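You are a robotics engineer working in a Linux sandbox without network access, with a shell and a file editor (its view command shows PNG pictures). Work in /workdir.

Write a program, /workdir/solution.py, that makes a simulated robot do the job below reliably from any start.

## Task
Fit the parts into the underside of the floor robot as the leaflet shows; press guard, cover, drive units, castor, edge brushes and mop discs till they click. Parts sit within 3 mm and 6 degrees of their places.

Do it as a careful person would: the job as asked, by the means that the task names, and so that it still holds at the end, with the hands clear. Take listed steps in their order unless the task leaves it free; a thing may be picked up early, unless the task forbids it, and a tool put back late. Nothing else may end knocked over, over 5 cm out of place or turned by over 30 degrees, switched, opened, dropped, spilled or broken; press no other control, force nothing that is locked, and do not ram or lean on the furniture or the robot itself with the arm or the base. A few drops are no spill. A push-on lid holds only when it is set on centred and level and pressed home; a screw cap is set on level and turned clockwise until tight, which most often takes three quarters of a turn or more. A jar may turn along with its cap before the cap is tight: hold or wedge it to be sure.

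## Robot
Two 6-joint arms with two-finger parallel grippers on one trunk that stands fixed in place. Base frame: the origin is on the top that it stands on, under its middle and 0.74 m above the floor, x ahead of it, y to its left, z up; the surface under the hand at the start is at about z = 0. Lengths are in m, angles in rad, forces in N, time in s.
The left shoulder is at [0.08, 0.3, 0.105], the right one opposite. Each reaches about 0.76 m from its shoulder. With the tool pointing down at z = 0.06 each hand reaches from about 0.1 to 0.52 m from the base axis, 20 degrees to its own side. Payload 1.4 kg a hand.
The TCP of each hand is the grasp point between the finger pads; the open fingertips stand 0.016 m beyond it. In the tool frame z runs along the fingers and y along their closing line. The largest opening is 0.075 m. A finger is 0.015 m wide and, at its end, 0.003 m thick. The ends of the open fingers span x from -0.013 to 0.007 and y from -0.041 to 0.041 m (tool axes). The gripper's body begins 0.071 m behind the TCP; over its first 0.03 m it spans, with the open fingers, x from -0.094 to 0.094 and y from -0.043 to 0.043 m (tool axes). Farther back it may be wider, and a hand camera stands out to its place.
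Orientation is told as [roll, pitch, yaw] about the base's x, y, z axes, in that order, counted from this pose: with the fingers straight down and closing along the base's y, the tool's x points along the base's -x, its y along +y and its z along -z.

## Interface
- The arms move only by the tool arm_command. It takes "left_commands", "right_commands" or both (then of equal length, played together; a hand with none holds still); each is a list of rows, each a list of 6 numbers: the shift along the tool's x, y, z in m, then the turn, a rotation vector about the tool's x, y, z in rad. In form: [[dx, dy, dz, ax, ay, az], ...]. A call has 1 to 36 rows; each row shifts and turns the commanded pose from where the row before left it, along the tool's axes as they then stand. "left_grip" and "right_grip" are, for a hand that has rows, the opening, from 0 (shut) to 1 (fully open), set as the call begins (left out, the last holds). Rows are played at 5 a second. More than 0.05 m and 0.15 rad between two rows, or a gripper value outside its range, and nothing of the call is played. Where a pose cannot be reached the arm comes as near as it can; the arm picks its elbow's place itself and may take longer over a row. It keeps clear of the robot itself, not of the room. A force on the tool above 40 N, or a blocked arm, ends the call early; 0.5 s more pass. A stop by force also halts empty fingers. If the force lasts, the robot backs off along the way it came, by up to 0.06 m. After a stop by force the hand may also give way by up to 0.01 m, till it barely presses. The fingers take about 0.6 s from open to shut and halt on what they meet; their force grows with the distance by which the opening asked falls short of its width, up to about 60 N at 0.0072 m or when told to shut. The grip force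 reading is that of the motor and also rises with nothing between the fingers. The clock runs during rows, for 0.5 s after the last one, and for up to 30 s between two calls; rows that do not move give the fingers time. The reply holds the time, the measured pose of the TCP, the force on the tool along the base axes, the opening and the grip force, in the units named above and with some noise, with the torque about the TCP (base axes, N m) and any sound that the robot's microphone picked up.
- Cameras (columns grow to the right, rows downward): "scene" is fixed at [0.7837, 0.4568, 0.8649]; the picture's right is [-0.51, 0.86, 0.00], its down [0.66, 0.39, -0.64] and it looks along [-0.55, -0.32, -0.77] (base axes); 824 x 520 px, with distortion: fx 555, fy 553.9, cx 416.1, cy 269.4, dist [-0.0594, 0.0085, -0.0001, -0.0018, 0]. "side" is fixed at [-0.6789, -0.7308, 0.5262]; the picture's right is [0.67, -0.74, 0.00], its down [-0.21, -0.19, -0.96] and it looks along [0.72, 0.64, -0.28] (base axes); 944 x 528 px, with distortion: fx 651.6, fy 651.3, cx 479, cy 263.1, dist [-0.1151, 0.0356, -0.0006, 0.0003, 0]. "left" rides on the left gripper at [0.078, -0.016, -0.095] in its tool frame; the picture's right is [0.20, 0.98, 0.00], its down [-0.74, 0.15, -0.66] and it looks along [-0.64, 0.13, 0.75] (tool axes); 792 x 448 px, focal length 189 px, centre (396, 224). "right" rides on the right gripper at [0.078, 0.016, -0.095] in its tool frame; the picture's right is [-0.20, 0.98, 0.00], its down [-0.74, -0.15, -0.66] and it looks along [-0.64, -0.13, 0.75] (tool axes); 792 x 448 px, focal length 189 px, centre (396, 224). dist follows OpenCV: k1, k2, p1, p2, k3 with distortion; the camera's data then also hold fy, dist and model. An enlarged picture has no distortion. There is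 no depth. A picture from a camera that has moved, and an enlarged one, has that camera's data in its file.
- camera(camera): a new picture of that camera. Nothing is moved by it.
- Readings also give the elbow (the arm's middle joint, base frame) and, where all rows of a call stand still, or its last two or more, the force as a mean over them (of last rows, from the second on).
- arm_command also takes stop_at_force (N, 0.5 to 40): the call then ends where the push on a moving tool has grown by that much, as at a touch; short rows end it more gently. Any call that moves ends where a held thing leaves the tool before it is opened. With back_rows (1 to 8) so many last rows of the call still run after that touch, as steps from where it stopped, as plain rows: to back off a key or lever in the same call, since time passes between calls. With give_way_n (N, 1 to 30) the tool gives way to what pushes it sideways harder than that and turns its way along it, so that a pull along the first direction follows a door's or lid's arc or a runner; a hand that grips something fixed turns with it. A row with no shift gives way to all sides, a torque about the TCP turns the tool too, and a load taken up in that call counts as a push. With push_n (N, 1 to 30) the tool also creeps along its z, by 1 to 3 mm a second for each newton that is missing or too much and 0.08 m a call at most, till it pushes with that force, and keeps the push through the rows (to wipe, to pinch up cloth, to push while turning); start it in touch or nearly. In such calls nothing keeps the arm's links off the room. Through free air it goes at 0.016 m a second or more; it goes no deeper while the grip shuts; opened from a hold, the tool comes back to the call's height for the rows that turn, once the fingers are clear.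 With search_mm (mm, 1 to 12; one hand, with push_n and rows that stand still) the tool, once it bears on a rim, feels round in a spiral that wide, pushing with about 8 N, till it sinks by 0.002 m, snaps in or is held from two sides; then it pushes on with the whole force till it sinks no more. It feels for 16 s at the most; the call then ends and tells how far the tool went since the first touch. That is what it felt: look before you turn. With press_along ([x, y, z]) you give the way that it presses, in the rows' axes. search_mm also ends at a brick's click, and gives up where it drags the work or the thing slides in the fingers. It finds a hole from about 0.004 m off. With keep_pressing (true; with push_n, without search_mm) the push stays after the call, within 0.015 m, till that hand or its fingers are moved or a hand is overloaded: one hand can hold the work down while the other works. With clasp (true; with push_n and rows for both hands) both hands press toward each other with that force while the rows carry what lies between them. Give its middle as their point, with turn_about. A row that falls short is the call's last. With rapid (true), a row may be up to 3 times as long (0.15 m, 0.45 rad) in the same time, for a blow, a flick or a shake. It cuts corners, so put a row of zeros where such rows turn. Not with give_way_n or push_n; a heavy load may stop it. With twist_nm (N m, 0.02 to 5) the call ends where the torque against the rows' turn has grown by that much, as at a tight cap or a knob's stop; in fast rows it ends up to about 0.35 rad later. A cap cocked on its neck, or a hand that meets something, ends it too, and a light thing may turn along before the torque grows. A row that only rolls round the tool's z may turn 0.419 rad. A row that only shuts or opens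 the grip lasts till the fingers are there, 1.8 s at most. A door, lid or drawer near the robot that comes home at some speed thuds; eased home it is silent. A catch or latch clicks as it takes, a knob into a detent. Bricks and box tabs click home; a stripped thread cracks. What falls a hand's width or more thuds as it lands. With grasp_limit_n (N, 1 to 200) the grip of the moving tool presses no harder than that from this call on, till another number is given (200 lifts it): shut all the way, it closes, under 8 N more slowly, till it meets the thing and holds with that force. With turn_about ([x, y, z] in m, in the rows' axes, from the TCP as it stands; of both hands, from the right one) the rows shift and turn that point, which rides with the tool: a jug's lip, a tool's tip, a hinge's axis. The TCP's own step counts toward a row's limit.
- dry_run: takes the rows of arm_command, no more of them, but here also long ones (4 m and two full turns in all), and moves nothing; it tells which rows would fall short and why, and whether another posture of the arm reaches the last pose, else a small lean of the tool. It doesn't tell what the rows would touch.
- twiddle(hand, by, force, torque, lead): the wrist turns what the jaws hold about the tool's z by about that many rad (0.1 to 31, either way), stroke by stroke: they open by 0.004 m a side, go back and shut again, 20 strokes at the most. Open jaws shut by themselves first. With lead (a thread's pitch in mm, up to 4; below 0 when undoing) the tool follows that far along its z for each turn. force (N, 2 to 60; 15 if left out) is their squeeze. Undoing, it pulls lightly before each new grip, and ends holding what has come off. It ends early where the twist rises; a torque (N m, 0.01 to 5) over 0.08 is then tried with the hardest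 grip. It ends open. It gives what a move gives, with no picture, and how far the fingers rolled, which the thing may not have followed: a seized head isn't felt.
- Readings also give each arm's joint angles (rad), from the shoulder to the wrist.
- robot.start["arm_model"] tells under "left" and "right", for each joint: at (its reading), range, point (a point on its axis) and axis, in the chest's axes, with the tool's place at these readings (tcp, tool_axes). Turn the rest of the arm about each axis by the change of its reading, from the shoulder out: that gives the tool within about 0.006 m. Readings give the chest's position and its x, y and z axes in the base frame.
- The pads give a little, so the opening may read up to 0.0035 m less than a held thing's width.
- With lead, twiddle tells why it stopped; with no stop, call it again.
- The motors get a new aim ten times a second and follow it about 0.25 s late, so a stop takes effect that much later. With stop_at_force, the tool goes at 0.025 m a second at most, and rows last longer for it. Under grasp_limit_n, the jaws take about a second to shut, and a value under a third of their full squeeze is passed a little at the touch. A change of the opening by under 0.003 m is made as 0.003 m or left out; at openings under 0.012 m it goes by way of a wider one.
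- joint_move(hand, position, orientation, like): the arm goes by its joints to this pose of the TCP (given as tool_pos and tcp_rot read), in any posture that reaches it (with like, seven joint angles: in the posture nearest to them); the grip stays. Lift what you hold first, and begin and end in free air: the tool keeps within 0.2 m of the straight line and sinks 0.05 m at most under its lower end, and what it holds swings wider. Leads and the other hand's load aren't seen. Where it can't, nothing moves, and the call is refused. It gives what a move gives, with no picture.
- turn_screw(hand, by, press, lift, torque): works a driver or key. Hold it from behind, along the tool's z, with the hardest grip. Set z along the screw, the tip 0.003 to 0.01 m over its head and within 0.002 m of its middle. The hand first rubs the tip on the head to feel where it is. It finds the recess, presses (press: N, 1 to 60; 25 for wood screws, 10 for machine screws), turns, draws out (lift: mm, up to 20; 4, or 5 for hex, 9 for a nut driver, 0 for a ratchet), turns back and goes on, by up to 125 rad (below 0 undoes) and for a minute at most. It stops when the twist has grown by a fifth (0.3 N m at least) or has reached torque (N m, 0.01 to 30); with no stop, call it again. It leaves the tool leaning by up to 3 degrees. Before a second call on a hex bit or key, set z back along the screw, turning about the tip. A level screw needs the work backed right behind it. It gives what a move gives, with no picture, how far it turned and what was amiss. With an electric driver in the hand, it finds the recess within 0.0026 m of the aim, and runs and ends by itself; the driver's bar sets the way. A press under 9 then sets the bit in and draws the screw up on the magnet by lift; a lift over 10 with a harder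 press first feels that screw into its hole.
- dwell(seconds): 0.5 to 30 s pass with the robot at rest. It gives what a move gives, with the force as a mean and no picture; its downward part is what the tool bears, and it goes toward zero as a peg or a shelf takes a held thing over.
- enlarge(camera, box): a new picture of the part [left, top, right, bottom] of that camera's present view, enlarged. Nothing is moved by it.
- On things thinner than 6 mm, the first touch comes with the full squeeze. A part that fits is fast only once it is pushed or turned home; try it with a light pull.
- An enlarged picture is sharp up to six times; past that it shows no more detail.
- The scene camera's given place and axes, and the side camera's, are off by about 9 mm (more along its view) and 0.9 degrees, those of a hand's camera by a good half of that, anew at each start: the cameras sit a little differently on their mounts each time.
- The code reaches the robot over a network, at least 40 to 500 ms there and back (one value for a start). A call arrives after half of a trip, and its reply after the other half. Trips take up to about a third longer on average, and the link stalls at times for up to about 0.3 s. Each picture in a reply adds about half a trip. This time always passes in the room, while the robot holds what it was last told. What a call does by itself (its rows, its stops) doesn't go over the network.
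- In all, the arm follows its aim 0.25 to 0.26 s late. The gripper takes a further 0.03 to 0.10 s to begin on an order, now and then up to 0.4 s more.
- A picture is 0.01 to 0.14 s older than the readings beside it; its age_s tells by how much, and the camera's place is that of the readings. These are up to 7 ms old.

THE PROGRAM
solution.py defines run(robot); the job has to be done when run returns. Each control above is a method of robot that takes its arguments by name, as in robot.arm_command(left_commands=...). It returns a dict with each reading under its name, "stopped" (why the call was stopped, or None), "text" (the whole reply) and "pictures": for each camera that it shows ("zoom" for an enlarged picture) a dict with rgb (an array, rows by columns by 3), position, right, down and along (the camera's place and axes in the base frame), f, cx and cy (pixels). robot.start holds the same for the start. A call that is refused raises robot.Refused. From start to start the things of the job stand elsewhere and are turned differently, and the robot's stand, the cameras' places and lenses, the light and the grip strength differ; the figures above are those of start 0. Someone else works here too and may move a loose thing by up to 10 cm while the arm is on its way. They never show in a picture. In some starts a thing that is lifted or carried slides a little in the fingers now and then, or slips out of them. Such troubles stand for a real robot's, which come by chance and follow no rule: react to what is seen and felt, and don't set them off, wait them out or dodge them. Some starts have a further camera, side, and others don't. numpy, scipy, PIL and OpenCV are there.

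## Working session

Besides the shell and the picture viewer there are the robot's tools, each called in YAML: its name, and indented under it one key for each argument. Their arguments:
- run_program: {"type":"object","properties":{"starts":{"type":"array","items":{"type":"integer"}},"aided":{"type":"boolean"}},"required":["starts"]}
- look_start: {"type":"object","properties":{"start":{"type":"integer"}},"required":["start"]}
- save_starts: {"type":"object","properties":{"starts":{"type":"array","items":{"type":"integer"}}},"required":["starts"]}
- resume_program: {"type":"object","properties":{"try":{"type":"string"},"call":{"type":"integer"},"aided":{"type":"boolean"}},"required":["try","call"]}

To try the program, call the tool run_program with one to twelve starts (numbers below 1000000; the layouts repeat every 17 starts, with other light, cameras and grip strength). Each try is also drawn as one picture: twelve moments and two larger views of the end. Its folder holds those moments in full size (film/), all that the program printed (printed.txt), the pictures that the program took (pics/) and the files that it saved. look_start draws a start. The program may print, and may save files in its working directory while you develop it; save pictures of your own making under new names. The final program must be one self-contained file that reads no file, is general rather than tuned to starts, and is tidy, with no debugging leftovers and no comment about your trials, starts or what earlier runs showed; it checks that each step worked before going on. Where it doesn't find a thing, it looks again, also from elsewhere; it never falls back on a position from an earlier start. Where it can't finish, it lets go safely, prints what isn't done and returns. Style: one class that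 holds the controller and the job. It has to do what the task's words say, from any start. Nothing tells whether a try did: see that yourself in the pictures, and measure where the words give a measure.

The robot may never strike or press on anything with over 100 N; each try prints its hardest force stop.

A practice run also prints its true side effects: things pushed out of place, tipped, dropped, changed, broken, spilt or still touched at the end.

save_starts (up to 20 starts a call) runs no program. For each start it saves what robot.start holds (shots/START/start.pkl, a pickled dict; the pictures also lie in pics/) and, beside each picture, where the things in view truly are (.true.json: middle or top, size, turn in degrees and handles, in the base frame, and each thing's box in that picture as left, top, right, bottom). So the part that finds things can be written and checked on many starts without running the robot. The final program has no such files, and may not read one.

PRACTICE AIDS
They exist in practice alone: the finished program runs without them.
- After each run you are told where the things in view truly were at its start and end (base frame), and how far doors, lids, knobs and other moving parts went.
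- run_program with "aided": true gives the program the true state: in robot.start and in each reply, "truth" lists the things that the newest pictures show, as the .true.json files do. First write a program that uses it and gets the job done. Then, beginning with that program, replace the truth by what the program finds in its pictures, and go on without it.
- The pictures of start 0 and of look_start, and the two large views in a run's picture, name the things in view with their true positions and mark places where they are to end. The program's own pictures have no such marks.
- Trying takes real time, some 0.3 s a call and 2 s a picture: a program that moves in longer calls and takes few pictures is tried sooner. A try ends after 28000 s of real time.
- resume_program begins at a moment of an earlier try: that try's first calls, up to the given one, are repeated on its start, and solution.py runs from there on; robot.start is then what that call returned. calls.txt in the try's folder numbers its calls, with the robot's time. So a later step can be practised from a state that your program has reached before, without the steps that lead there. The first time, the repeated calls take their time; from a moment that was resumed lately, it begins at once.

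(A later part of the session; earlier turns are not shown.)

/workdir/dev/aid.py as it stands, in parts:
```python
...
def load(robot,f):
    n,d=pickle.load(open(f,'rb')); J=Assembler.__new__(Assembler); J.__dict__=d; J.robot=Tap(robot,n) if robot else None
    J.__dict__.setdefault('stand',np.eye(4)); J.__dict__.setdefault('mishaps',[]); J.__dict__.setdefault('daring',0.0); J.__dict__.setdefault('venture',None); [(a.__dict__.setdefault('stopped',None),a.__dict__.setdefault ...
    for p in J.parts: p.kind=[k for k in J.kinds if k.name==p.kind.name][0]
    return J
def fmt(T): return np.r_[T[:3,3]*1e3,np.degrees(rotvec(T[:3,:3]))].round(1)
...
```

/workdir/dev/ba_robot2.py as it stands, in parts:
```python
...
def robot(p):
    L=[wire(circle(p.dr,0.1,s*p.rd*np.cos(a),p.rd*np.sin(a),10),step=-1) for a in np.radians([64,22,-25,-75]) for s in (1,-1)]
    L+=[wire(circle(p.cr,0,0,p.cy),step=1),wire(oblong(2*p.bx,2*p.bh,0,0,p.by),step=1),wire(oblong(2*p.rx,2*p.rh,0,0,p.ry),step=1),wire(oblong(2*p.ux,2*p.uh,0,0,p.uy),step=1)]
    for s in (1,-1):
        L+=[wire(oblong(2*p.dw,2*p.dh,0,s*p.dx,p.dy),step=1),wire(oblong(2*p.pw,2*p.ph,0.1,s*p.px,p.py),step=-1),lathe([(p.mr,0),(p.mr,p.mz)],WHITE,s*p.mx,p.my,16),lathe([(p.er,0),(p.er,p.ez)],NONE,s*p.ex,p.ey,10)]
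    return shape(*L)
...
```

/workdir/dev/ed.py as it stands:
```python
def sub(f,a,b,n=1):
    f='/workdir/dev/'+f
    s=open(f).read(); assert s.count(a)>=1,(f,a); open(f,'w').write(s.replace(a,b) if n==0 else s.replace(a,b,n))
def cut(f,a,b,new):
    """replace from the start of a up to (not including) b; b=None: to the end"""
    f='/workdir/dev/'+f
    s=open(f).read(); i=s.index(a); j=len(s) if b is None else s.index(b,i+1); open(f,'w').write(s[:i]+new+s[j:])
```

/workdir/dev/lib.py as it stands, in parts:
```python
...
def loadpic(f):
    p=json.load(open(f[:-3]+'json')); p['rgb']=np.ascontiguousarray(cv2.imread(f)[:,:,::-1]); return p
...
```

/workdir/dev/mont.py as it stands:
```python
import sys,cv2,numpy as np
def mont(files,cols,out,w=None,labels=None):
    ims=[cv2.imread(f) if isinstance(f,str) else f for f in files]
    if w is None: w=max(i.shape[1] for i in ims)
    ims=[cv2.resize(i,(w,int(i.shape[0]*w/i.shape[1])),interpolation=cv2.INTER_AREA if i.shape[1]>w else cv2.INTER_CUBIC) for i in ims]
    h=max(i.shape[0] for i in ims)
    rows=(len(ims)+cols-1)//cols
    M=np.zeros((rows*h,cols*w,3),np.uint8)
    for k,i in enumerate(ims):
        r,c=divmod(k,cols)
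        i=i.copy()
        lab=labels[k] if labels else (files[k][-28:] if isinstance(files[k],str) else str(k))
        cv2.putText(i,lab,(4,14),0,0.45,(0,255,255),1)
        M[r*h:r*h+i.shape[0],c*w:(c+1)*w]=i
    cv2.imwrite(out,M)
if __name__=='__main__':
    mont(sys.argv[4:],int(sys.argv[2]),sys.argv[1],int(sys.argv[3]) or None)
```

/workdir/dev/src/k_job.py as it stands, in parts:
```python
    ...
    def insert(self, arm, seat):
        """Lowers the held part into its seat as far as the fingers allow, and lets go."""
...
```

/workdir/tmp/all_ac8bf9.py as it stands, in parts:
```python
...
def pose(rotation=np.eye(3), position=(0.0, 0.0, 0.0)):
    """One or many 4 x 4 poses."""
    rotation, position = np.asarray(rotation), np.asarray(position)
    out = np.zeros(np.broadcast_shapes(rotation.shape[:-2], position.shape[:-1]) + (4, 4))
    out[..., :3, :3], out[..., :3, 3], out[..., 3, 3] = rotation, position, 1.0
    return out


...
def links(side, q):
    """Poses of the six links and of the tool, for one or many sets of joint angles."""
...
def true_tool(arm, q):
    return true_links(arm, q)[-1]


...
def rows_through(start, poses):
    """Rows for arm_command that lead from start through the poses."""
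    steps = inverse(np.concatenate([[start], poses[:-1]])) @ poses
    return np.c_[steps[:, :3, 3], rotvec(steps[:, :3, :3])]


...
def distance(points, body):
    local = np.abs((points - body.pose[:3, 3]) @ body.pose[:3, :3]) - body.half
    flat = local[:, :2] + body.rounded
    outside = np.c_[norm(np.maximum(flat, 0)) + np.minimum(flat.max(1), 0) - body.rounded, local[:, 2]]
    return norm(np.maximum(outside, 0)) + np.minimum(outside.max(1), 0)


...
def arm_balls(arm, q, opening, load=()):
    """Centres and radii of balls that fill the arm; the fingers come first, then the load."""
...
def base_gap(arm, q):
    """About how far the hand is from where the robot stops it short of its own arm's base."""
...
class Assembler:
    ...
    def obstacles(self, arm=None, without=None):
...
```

```bash
cd /workdir/dev; cat > e.py <<'E'
from ed import *
sub('aid.py',"    J.__dict__.setdefault('stand'","    if robot:\n        d0=os.path.dirname(f)\n        if os.path.exists(d0+'/pics/000_left.json'): J.robot.start={'pictures':{a:loadpic(d0+f'/pics/000_{a}.png') for a in ('left','right')}}\n    J.__dict__.setdefault('stand'")
E
python e.py; grep -n "def loadpic" -A6 lib.py
```

```text
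12:def loadpic(f):
13-    p=json.load(open(f[:-3]+'json')); p['rgb']=np.ascontiguousarray(cv2.imread(f)[:,:,::-1]); return p
14-def canvas(v,S=1): return cv2.resize(np.clip((v.image[:,:,::-1]/255.)**0.75*330,0,255).astype(np.uint8),None,fx=S,fy=S,interpolation=cv2.INTER_CUBIC)
15-def draw(v,model,T,im=None,S=1,col=None):
16-    if im is None: im=canvas(v,S)
17-    e=visible_edges(model,T,v)
18-    if len(e.points)<2: return im
```

resume_program:
  try: "029_start174"
  call: 495

```text
start 174: the program ran to its end; ended at 1190 s after 14 calls; force stops 0; side effects: none; picture: runs/031_start174/film.png
truly, at the start (base frame, m): floor robot middle [0.339, 0.09, 0.049], turned -90.0 degrees; brush roller middle [0.444, 0.361, 0.028], turned -90.0 degrees; battery pack middle [0.295, 0.305, 0.028], turned -90.0 degrees; dust box middle [0.327, -0.12, 0.029], turned -90.0 degrees; filter cassette middle [0.385, -0.209, 0.022], turned -96.0 degrees; roller guard middle [0.367, 0.402, 0.019], turned 86.0 degrees; battery cover middle [0.02, 0.159, 0.006], turned -113.0 degrees; drive unit middle [0.432, -0.099, 0.039], turned -90.0 degrees; edge brush middle [0.286, 0.436, 0.023], turned 77.0 degrees; mop disc middle [0.143, -0.219, 0.011], turned -110.0 degrees; drive unit middle [0.466, -0.151, 0.026], turned 74.0 degrees; edge brush middle [0.175, 0.46, 0.023], turned -58.0 degrees; mop disc middle [0.24, -0.138, 0.023], turned 76.0 degrees; ball castor middle [0.508, -0.345, 0.014], turned -71.0 degrees; floor robot board middle [0.331, 0.09, 0.006], turned -90.0 degrees; floor robot leaflet middle [0.605, 0.07, 0.133], turned -90.0 degrees
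truly, at the end (base frame, m): floor robot middle [0.339, 0.09, 0.049], turned -90.0 degrees; brush roller middle [0.337, 0.091, 0.076], turned -89.0 degrees; dust box middle [0.327, -0.12, 0.029], turned -90.0 degrees; filter cassette middle [0.385, -0.209, 0.022], turned -96.0 degrees; roller guard middle [0.337, 0.09, 0.081], turned 91.0 degrees; battery cover middle [0.407, 0.091, 0.08], turned -90.0 degrees; drive unit middle [0.336, -0.018, 0.077], turned -90.0 degrees; edge brush middle [0.286, 0.436, 0.023], turned 77.0 degrees; mop disc middle [0.143, -0.219, 0.011], turned -110.0 degrees; drive unit middle [0.257, -0.224, 0.026], turned 120.0 degrees; edge brush middle [0.175, 0.46, 0.023], turned -58.0 degrees; mop disc middle [0.24, -0.138, 0.023], turned 76.0 degrees; ball castor middle [0.508, -0.345, 0.014], turned -71.0 degrees; floor robot board middle [0.331, 0.09, 0.006], turned -90.0 degrees; scrubbing disc middle [-0.013, -0.24, -0.212], turned -90.0 degrees; scrubbing disc middle [-0.013, -0.15, -0.212], turned -90.0 degrees
the fingers do not get around the drive unit
```

```bash
cd /workdir; grep -vE "enlarge" runs/031_start174/log.txt | sed 's/arm_command //; s/[a-z]*_commands=/n/; s/  */ /g' | cut -c1-140
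```

```text
>> 495 drive unit left grip [ 7. 0. -4. 35. 35. 85.] cost 0.4 total 4.4 from [ 253. -223. 26.] tilt 90 to [420. 440. 12.] tilt 0
496 n20 z 266.1 F [-0.3, 0.3, -2.1] op 0.0614 0.0 
497 n36 z 103.6 F [-0.8, 3.1, -0.9] op 0.075 0.1 
498 n7 z 92.0 F [-0.8, 2.4, -0.6] op 0.075 0.0 
 lead [ 17. 11. 45. -48. 19. 11.] moved [2038. 957. -310. -779. 118. 86.] False
 part q 0.74 c 0.65 e 0.91 s 0.79 n 113 [ 0.8 -4.4 6.3 -0.4 0.9 0.5] [0.07, 0.67, 0.67, 0.44]
500 n8 z 82.4 F [0.6, 0.1, 0.8] op 0.075 0.1 
 lead [ 13. 17. 78. -48. 1. 12.] moved [ 2. 24. 3. -34. -1. 17.] False
501 n3 z 76.3 F [-0.9, 0.3, 1.8] op 0.075 0.2 
 lead [ 17. 9. 92. -60. 3. 7.] moved [ 4. 1. 18. -10. -3. -0.] False
502 n3 z 75.3 F [0.3, 0.6, 0.7] op 0.075 0.0 
 lead [ 10. 4. 89. -57. -8. 3.] moved [ 1. 1. 2. -3. -14. 1.] False
503 n3 z 75.2 F [0.5, -0.4, 1.7] op 0.075 0.0 
 lead [ 8. 2. 87. -56. 14. 3.] moved [-2. 0. -1. 1. 6. -1.] False
504 n3 z 73.4 F [0.6, -1.1, 0.9] op 0.075 0.1 
 lead [ 12. 3. 74. -42. 22. 3.] moved [ 1. -2. 13. -14. 3. -1.] False
505 n3 z 73.5 F [0.0, -0.3, 1.6] op 0.075 0.0 
 lead [ 16. 0. 82. -50. 23. 1.] moved [ 0. 2. -3. 3. 7. 0.] False
 part q 0.70 c 0.61 e 0.90 s 0.78 n 113 [ 0.1 0.3 0.1 0.1 0. -0.2] [0.63, 0.63]
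507 n9 z 55.2 F [-0.4, -0.7, 2.4] op 0.075 0.1 
 lead [ 9. 13. 82. -50. -1. -13.] moved [ -1. 27. 31. -61. -1. -2.] False
508 n3 z 49.2 F [0.2, 0.1, 1.1] op 0.075 0.1 
 lead [ 8. 9. 83. -49. -11. -5.] moved [ -2. -1. 22. -13. -15. -3.] False
509 n8 z 88.2 F [-0.7, 0.6, -1.1] op 0.075 0.1 
 lead [ 3. -39. 55. -20. -2. -3.] moved [ -4. 0. -145. 122. 0. 2.] False
```

```bash
cd /workdir; for a in "171 1088" "183 323" "183 541" "176 0"; do set -- $a; echo == $1; grep -B7 -E "TROUBLE.*(does not get where|stopped on its way)" runs/029_start$1/log.txt | grep -vE "enlarge|twin| part " | sed 's/arm_command //; s/[a-z]*_commands=/n/; s/  */ /g' | cut -c1-250 | { [ $2 = 541 ] && tail -7 || head -8; }; done
```

```text
== 171
>> 1082 edge brush left grip [ 3. 0. 1. 0. 20. 0.] cost 0.0 total 1.8 from [174. 231. 12.] tilt 0 to seat
1083 n4 z 88.1 F [-1.7, 0.2, -1.4] op 0.0363 0.0 
1084 n36 z 81.7 F [0.3, -0.9, 0.9] op 0.0363 0.0 left hand out of reach, approached as far as the arm can: row 13 (row 13: the arm would meet the robot's body; short by 0.003 m and 0.122 rad)
1085 joint_move hand=left z 81.4 F [-0.2, 0.5, -0.3] op 0.0363 0.0 
1086 n28 z 81.1 F [0.1, -0.7, 0.5] op 0.0363 0.1 left hand out of reach, approached as far as the arm can: row 5 (row 5: the arm would meet the robot's body; short by 0.001 m and 0.07 rad)
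1087 joint_move hand=left z 81.0 F [0.2, 0.3, -0.1] op 0.0363 0.0 
1088 n28 z 80.2 F [-0.2, 0.3, 1.2] op 0.0363 0.1 left hand out of reach, approached as far as the arm can: row 5 (row 5: the arm would meet the robot's body; short by 0.002 m and 0.07 rad)
>> 1088 TROUBLE the left arm does not get where it should
== 183
319 n4 right_grip=1.0 z 29.1 F [-0.7, -0.3, -0.1] op 0.075 0.1 
320 n10 z 29.1 F [0.8, -1.3, -0.3] op 0.075 0.1 right hand out of reach, approached as far as the arm can: row 1 (row 1: the arm would meet the robot's body; short by 0.01 m and 0.017 rad)
checkpoint c320 320
>> 320 drive unit left grip [0. 0. 0. 0. 0. 0.] cost 0.0 total 1.1 from [120. -80. 0.] tilt 0 to seat
321 n4 z 29.3 F [0.0, -0.3, 0.4] op 0.075 0.1 right hand out of reach, approached as far as the arm can: row 1 (row 1: the arm would meet the robot's body; short by 0.012 m and 0.017 rad)
322 n4 z 29.3 F [-0.7, -0.4, -0.6] op 0.075 0.0 right hand out of reach, approached as far as the arm can: row 1 (row 1: the arm would meet the robot's body; short by 0.012 m and 0.017 rad)
323 n8 z 29.3 F [-0.7, -0.7, -0.1] op 0.075 0.1 right hand out of reach, approached as far as the arm can: row 1 (row 1: the arm would meet the robot's body; short by 0.009 m and 0.017 rad)
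>> 323 TROUBLE the right arm does not get where it should
== 183
536 n27 z 86.5 F [-0.1, -0.3, 0.8] op 0.0274 43.7 
537 n5 z 63.0 F [-5.4, -2.7, 21.7] op 0.0274 43.5 
538 joint_move hand=right z 63.8 F [-0.2, -0.4, 4.3] op 0.0274 43.5 
539 n4 z 63.4 F [-4.3, -2.6, 23.6] op 0.0274 43.7 
540 joint_move hand=right z 63.9 F [-0.5, -1.0, 3.9] op 0.0274 43.7 
541 n4 z 63.1 F [-3.9, -3.4, 23.6] op 0.0274 43.8 
>> 541 TROUBLE the right arm does not get where it should
== 176
360 n3 z 29.4 F [0.7, 2.1, -0.5] op 0.075 0.0 
361 n4 grasp_limit_n=45.0 left_grip=0.0 z 29.8 F [0.7, 1.9, 0.6] op 0.0704 41.3 
362 n10 z 72.7 F [-0.7, -0.1, -2.2] op 0.0704 40.8 
364 n8 z 117.5 F [-1.1, -2.0, -2.0] op 0.0704 40.9 
365 n36 z 70.9 F [0.2, 0.4, 0.5] op 0.0492 0.1 stopped in row 28 (left hand): the held thing left the tool; the commanded pose is now the measured one 
>> 365 TROUBLE the left arm was stopped on its way
```

```bash
cd /workdir; sed -n '/^>> 323 TROUBLE/,+8p;/^>> 520 castor/,/^>> 566/p' runs/029_start183/log.txt | grep -vE "enlarge|twin| part |patch" | sed 's/arm_command //; s/[a-z]*_commands=/n/; s/  */ /g' | cut -c1-200 | head -48; sed -n '/^def base_gap/,/^def /p;/^def arm_balls/,/^def /p;/^FINGER_BALLS/,/^def /p' dev/src/e_arm.py
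```

```text
>> 323 TROUBLE the right arm does not get where it should
checkpoint c323 323
324 n10 z 29.4 F [-0.2, 0.4, 0.5] op 0.075 0.0 right hand out of reach, approached as far as the arm can: row 1 (row 1: the arm would meet the robot's body; short by 0.011 m and 0.035 rad)
325 n4 z 29.4 F [-0.7, -0.5, -0.7] op 0.075 0.1 right hand out of reach, approached as far as the arm can: row 1 (row 1: the arm would meet the robot's body; short by 0.012 m and 0.017 rad)
326 n8 z 29.4 F [-0.1, 0.0, -0.3] op 0.075 0.1 right hand out of reach, approached as far as the arm can: row 1 (row 1: the arm would meet the robot's body; short by 0.008 m and 0.035 rad)
327 n4 z 29.4 F [-1.0, 0.2, 0.0] op 0.075 0.0 right hand out of reach, approached as far as the arm can: row 1 (row 1: the arm would meet the robot's body; short by 0.012 m and 0.017 rad)
328 n7 z 29.4 F [-0.4, -1.0, 0.6] op 0.075 0.2 right hand out of reach, approached as far as the arm can: row 1 (row 1: the arm would meet the robot's body; short by 0.01 m and 0.052 rad)
329 n7 z 29.5 F [-0.6, -0.8, 0.2] op 0.075 0.0 right hand out of reach, approached as far as the arm can: row 1 (row 1: the arm would meet the robot's body; short by 0.01 m and 0.035 rad)
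330 n7 z 29.5 F [0.6, -0.5, -0.3] op 0.075 0.2 right hand out of reach, approached as far as the arm can: row 1 (row 1: the arm would meet the robot's body; short by 0.01 m and 0.035 rad)
>> 520 castor right grip [ 0. -7. -3. 45. 0. 0.] cost 0.0 total 3.8 from [ 466. -128. 26.] tilt 90 to [120. -80. 0.] tilt 0
521 n24 z 269.0 F [1.8, -0.5, 1.3] op 0.075 0.0 
522 n26 z 91.5 F [-0.5, 0.0, 1.8] op 0.075 0.0 
523 n4 right_grip=0.586 z 91.6 F [0.3, 0.0, 1.5] op 0.0446 0.0 
525 n7 z 69.4 F [0.6, -1.0, 1.4] op 0.0446 0.0 
526 n3 z 68.3 F [-1.1, -0.5, 0.1] op 0.0446 0.0 
528 n7 z 43.2 F [-0.3, 0.9, 1.6] op 0.0446 0.0 
529 n3 z 38.7 F [-0.9, 0.2, -0.2] op 0.0446 0.0 
530 n3 z 41.7 F [0.6, -0.8, -0.5] op 0.0446 0.0 
531 n3 z 41.5 F [0.8, 0.3, -0.9] op 0.0446 0.1 
532 n4 grasp_limit_n=45.0 right_grip=0.0 z 41.3 F [0.4, 0.8, 0.2] op 0.0274 43.7 
533 n10 z 82.4 F [-0.3, 0.2, -1.7] op 0.0274 43.7 
535 n13 z 211.6 F [1.3, 0.7, 1.0] op 0.0274 43.9 
536 n27 z 86.5 F [-0.1, -0.3, 0.8] op 0.0274 43.7 
537 n5 z 63.0 F [-5.4, -2.7, 21.7] op 0.0274 43.5 
538 joint_move hand=right z 63.8 F [-0.2, -0.4, 4.3] op 0.0274 43.5 
539 n4 z 63.4 F [-4.3, -2.6, 23.6] op 0.0274 43.7 
540 joint_move hand=right z 63.9 F [-0.5, -1.0, 3.9] op 0.0274 43.7 
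541 n4 z 63.1 F [-3.9, -3.4, 23.6] op 0.0274 43.8 
>> 541 TROUBLE the right arm does not get where it should
checkpoint c541 541
542 n4 right_grip=0.0 z 63.1 F [-4.3, -2.8, 23.3] op 0.0274 44.1 
543 joint_move hand=right z 63.6 F [0.0, -0.2, 4.0] op 0.0274 44.0 
544 n5 z 94.3 F [-1.5, 0.3, -2.2] op 0.0274 43.5 
545 n15 z 232.8 F [-0.1, 0.5, -1.8] op 0.0274 44.2 
546 n25 z 64.0 F [-3.0, 0.3, -0.3] op 0.0274 43.6 
548 n6 z 42.6 F [-1.5, -0.4, 0.3] op 0.0274 43.3 
549 n3 z 40.4 F [-0.5, 0.5, 1.3] op 0.0274 43.3 
550 n3 z 43.3 F [-1.3, -1.3, -0.6] op 0.0274 43.6 
551 n5 z 40.2 F [-2.3, -0.1, 0.9] op 0.0274 43.5 
552 n4 right_grip=0.485 z 39.8 F [-1.7, 0.5, 0.1] op 0.0365 0.0 
553 n10 z 83.3 F [-1.2, 0.4, -1.6] op 0.0365 0.0 
554 n25 z 269.5 F [0.1, 1.0, -1.1] op 0.0365 0.1 
555 n36 z 194.1 F [-0.1, 0.2, 0.2] op 0.075 0.0 
556 n9 z 194.2 F [1.0, -0.7, 1.6] op 0.075 0.1 
 deck q 0.74 c 0.68 e 0.89 s 0.84 n 400 [-1.8 -2.2 0.5 -0.1 0.7 -0.4]
checkpoint c558 558
559 n36 z 248.3 F [0.8, -0.5, -1.2] op 0.075 0.0 
560 n10 z 268.4 F [-0.7, -0.8, -1.5] op 0.075 0.1 
FINGER_BALLS = finger_balls()
PALM_BALLS = MM * np.array(
    [(x, y, -93, 22) for x in (-72, -44, -16) for y in (-21, 21)]
    + [(x, y, -77, 6) for x in (-88, 0) for y in (-40, 0, 40)]
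    + [(-44, 0, -128, 35), (-44, 0, -166, 38), (15, 0, -130, 14), (45, 0, -119, 14)])
LINK_BALLS = {1: [(0, 0, z, 42) for z in (190, 264)], 2: [(-60, 0, z, 38) for z in (40, 110, 180, 245)],
              3: [(-40, 0, 74, 45), (-65, 0, 74, 38)]}


def arm_balls(arm, q, opening, load=()):
def arm_balls(arm, q, opening, load=()):
    """Centres and radii of balls that fill the arm; the fingers come first, then the load."""
    frames = true_links(arm, q)
    jaw = pose(position=np.multiply.outer(opening / 2, Y_AXIS))
    hand = np.vstack([np.reshape(load, (-1, 4)), PALM_BALLS,
                      np.r_[arm.given_mount[:3, 3] + [7 * MM, 0, -9 * MM], 19 * MM]])
    groups = [(frames[-1] @ np.diag([1, side, 1, 1]) @ jaw, FINGER_BALLS) for side in (1, -1)]
    groups += [(frames[-1], hand)] + [(frames[k], np.array(balls) * MM) for k, balls in LINK_BALLS.items()]
    return (np.concatenate([carry(frame, balls[:, :3]) for frame, balls in groups], -2),
            np.concatenate([balls[:, 3] for _, balls in groups]))


def base_gap(arm, q):
def base_gap(arm, q):
    """About how far the hand is from where the robot stops it short of its own arm's base."""
    nominal = Record(**{**vars(arm), "errors": 0 * arm.errors})
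    centres, radii = arm_balls(nominal, q, 50 * MM)
    margins = np.r_[[29] * 2 * len(FINGER_BALLS), [0] * len(PALM_BALLS), 17] * MM
    hand = centres[..., :len(margins), :] - [0.06, 0.3 * arm.side, 0]
    gaps = np.minimum(*(distance(hand.reshape(-1, 3), body) for body in (bulk(22, 166, 0, 42), drum(39, 0, 144))))
    return (gaps.reshape(hand.shape[:-1]) - radii[:len(margins)] - margins).min(-1)


def arm_bulks(arm, q):
```

```bash
cd /workdir; cat > dev/t.py <<'E'
import sys; sys.path.insert(0,'/workdir/dev')
from aid import *
for c in (323,541):
    J=load(None,f'runs/029_start183/c{c}.pkl'); arm=J.arms[1]
    print(c,'q',arm.q.round(2),'aim',arm.aim.round(2),'tool',(true_tool(arm,arm.q)[:3,3]*1e3).round(),true_tool(arm,arm.q)[:3,2].round(2),'raw',(links(-1,arm.q)[-1][:3,3]*1e3).round(),'base_gap',base_gap(arm,arm.q)*1e3,'stand',fmt(J.stand))
    B=J.obstacles(arm,arm.part); C,R=arm_balls(arm,arm.q,arm.opening)
    out=sorted((round(float((distance(C,b)-R).min()*1e3)),i,int((distance(C,b)-R).argmin()),(b.pose[:3,3]*1e3).round().tolist(),(b.half*1e3).round().tolist()) for i,b in enumerate(B))
    print(*out[:4],sep='\n'); print(len(FINGER_BALLS),len(PALM_BALLS))
E
python dev/t.py; ls runs/029_start183/film; grep -E "^(33[0-9]|34[0-9]) " runs/029_start183/log.txt | sed 's/arm_command //; s/[a-z]*_commands=/n/; s/  */ /g; s/right hand out of reach, approached as far as the arm can//' | cut -c1-150 | head -14
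```

```text
323 q [ 2.05 -0.07  2.63  0.65  2.31 -1.44] aim [ 2.05 -0.07  2.63  0.65  2.31 -1.44] tool [116. -87.  34.] [ 0.67  0.21 -0.71] raw [110. -84.  29.] base_gap 23.726086760139246 stand [ 0.7  8.9  0.   0.   0.  -1.9]
(-4, 22, 32, [120.0, -80.0, 17.0], [14.0, 36.0, 17.0])
(10, 23, 40, [120.0, -80.0, 44.0], [9.0, 22.0, 10.0])
(15, 0, 61, [1.0, 9.0, 21.0], [52.0, 52.0, 21.0])
(18, 32, 2, [180.0, -149.0, 24.0], [28.0, 28.0, 10.0])
32 16
541 q [ 2.05 -0.34  2.69  0.71  2.34 -1.74] aim [ 2.04 -0.31  2.74  0.59  2.31 -1.68] tool [120. -87.  66.] [ 0.65  0.32 -0.69] raw [114. -83.  63.] base_gap 11.646923656591822 stand [ 0.7  8.9  0.   0.   0.  -1.9]
(44, 31, 0, [180.0, -149.0, 24.0], [28.0, 28.0, 10.0])
(49, 1, 88, [1.0, 9.0, 52.0], [42.0, 42.0, 52.0])
(49, 7, 72, [51.0, -293.0, 110.0], [55.0, 55.0, 45.0])
(49, 8, 28, [51.0, -293.0, 2.0], [38.0, 102.0, 2.0])
32 16
00_0s.png
01_61s.png
02_105s.png
03_191s.png
04_380s.png
05_546s.png
06_858s.png
07_1118s.png
08_1382s.png
09_1708s.png
10_1997s.png
11_2437s.png
330 n7 z 29.5 F [0.6, -0.5, -0.3] op 0.075 0.2 : row 1 (row 1: the arm would meet the robot's body; short by 0.01 m and 0.035 rad)
331 n4 z 29.5 F [-0.1, -0.4, 0.2] op 0.075 0.0 : row 1 (row 1: the arm would meet the robot's body; short by 0.013 m and 0.017 rad)
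332 n5 z 29.6 F [-0.4, 0.1, -0.5] op 0.075 0.0 : row 1 (row 1: the arm would meet the robot's body; short by 0.014 m and 0.017 rad)
333 n8 z 136.7 F [-1.8, 0.7, 1.6] op 0.075 0.1 
334 joint_move hand=right z 136.4 F [-0.7, 0.7, 0.5] op 0.075 0.1 
335 n14 z 341.9 F [0.1, -1.6, -2.6] op 0.075 0.0 
336 n7 z 241.9 F [0.6, -1.0, 1.5] op 0.075 0.1 
337 enlarge camera=right box=[165 69 792 424] 
338 n36 z 258.6 F [0.7, -0.6, 1.5] op 0.075 0.1 
339 n12 z 266.9 F [1.3, 0.5, 2.4] op 0.075 0.2 
340 n36 z 288.3 F [1.0, -0.7, 1.1] op 0.0543 0.0 
341 n7 z 291.2 F [0.9, 0.0, 1.2] op 0.0543 0.1 
342 n4 left_grip=1.0 z 291.1 F [0.4, 0.2, 0.1] op 0.075 0.2 
343 enlarge camera=left box=[ 0 0 578 327] 
```

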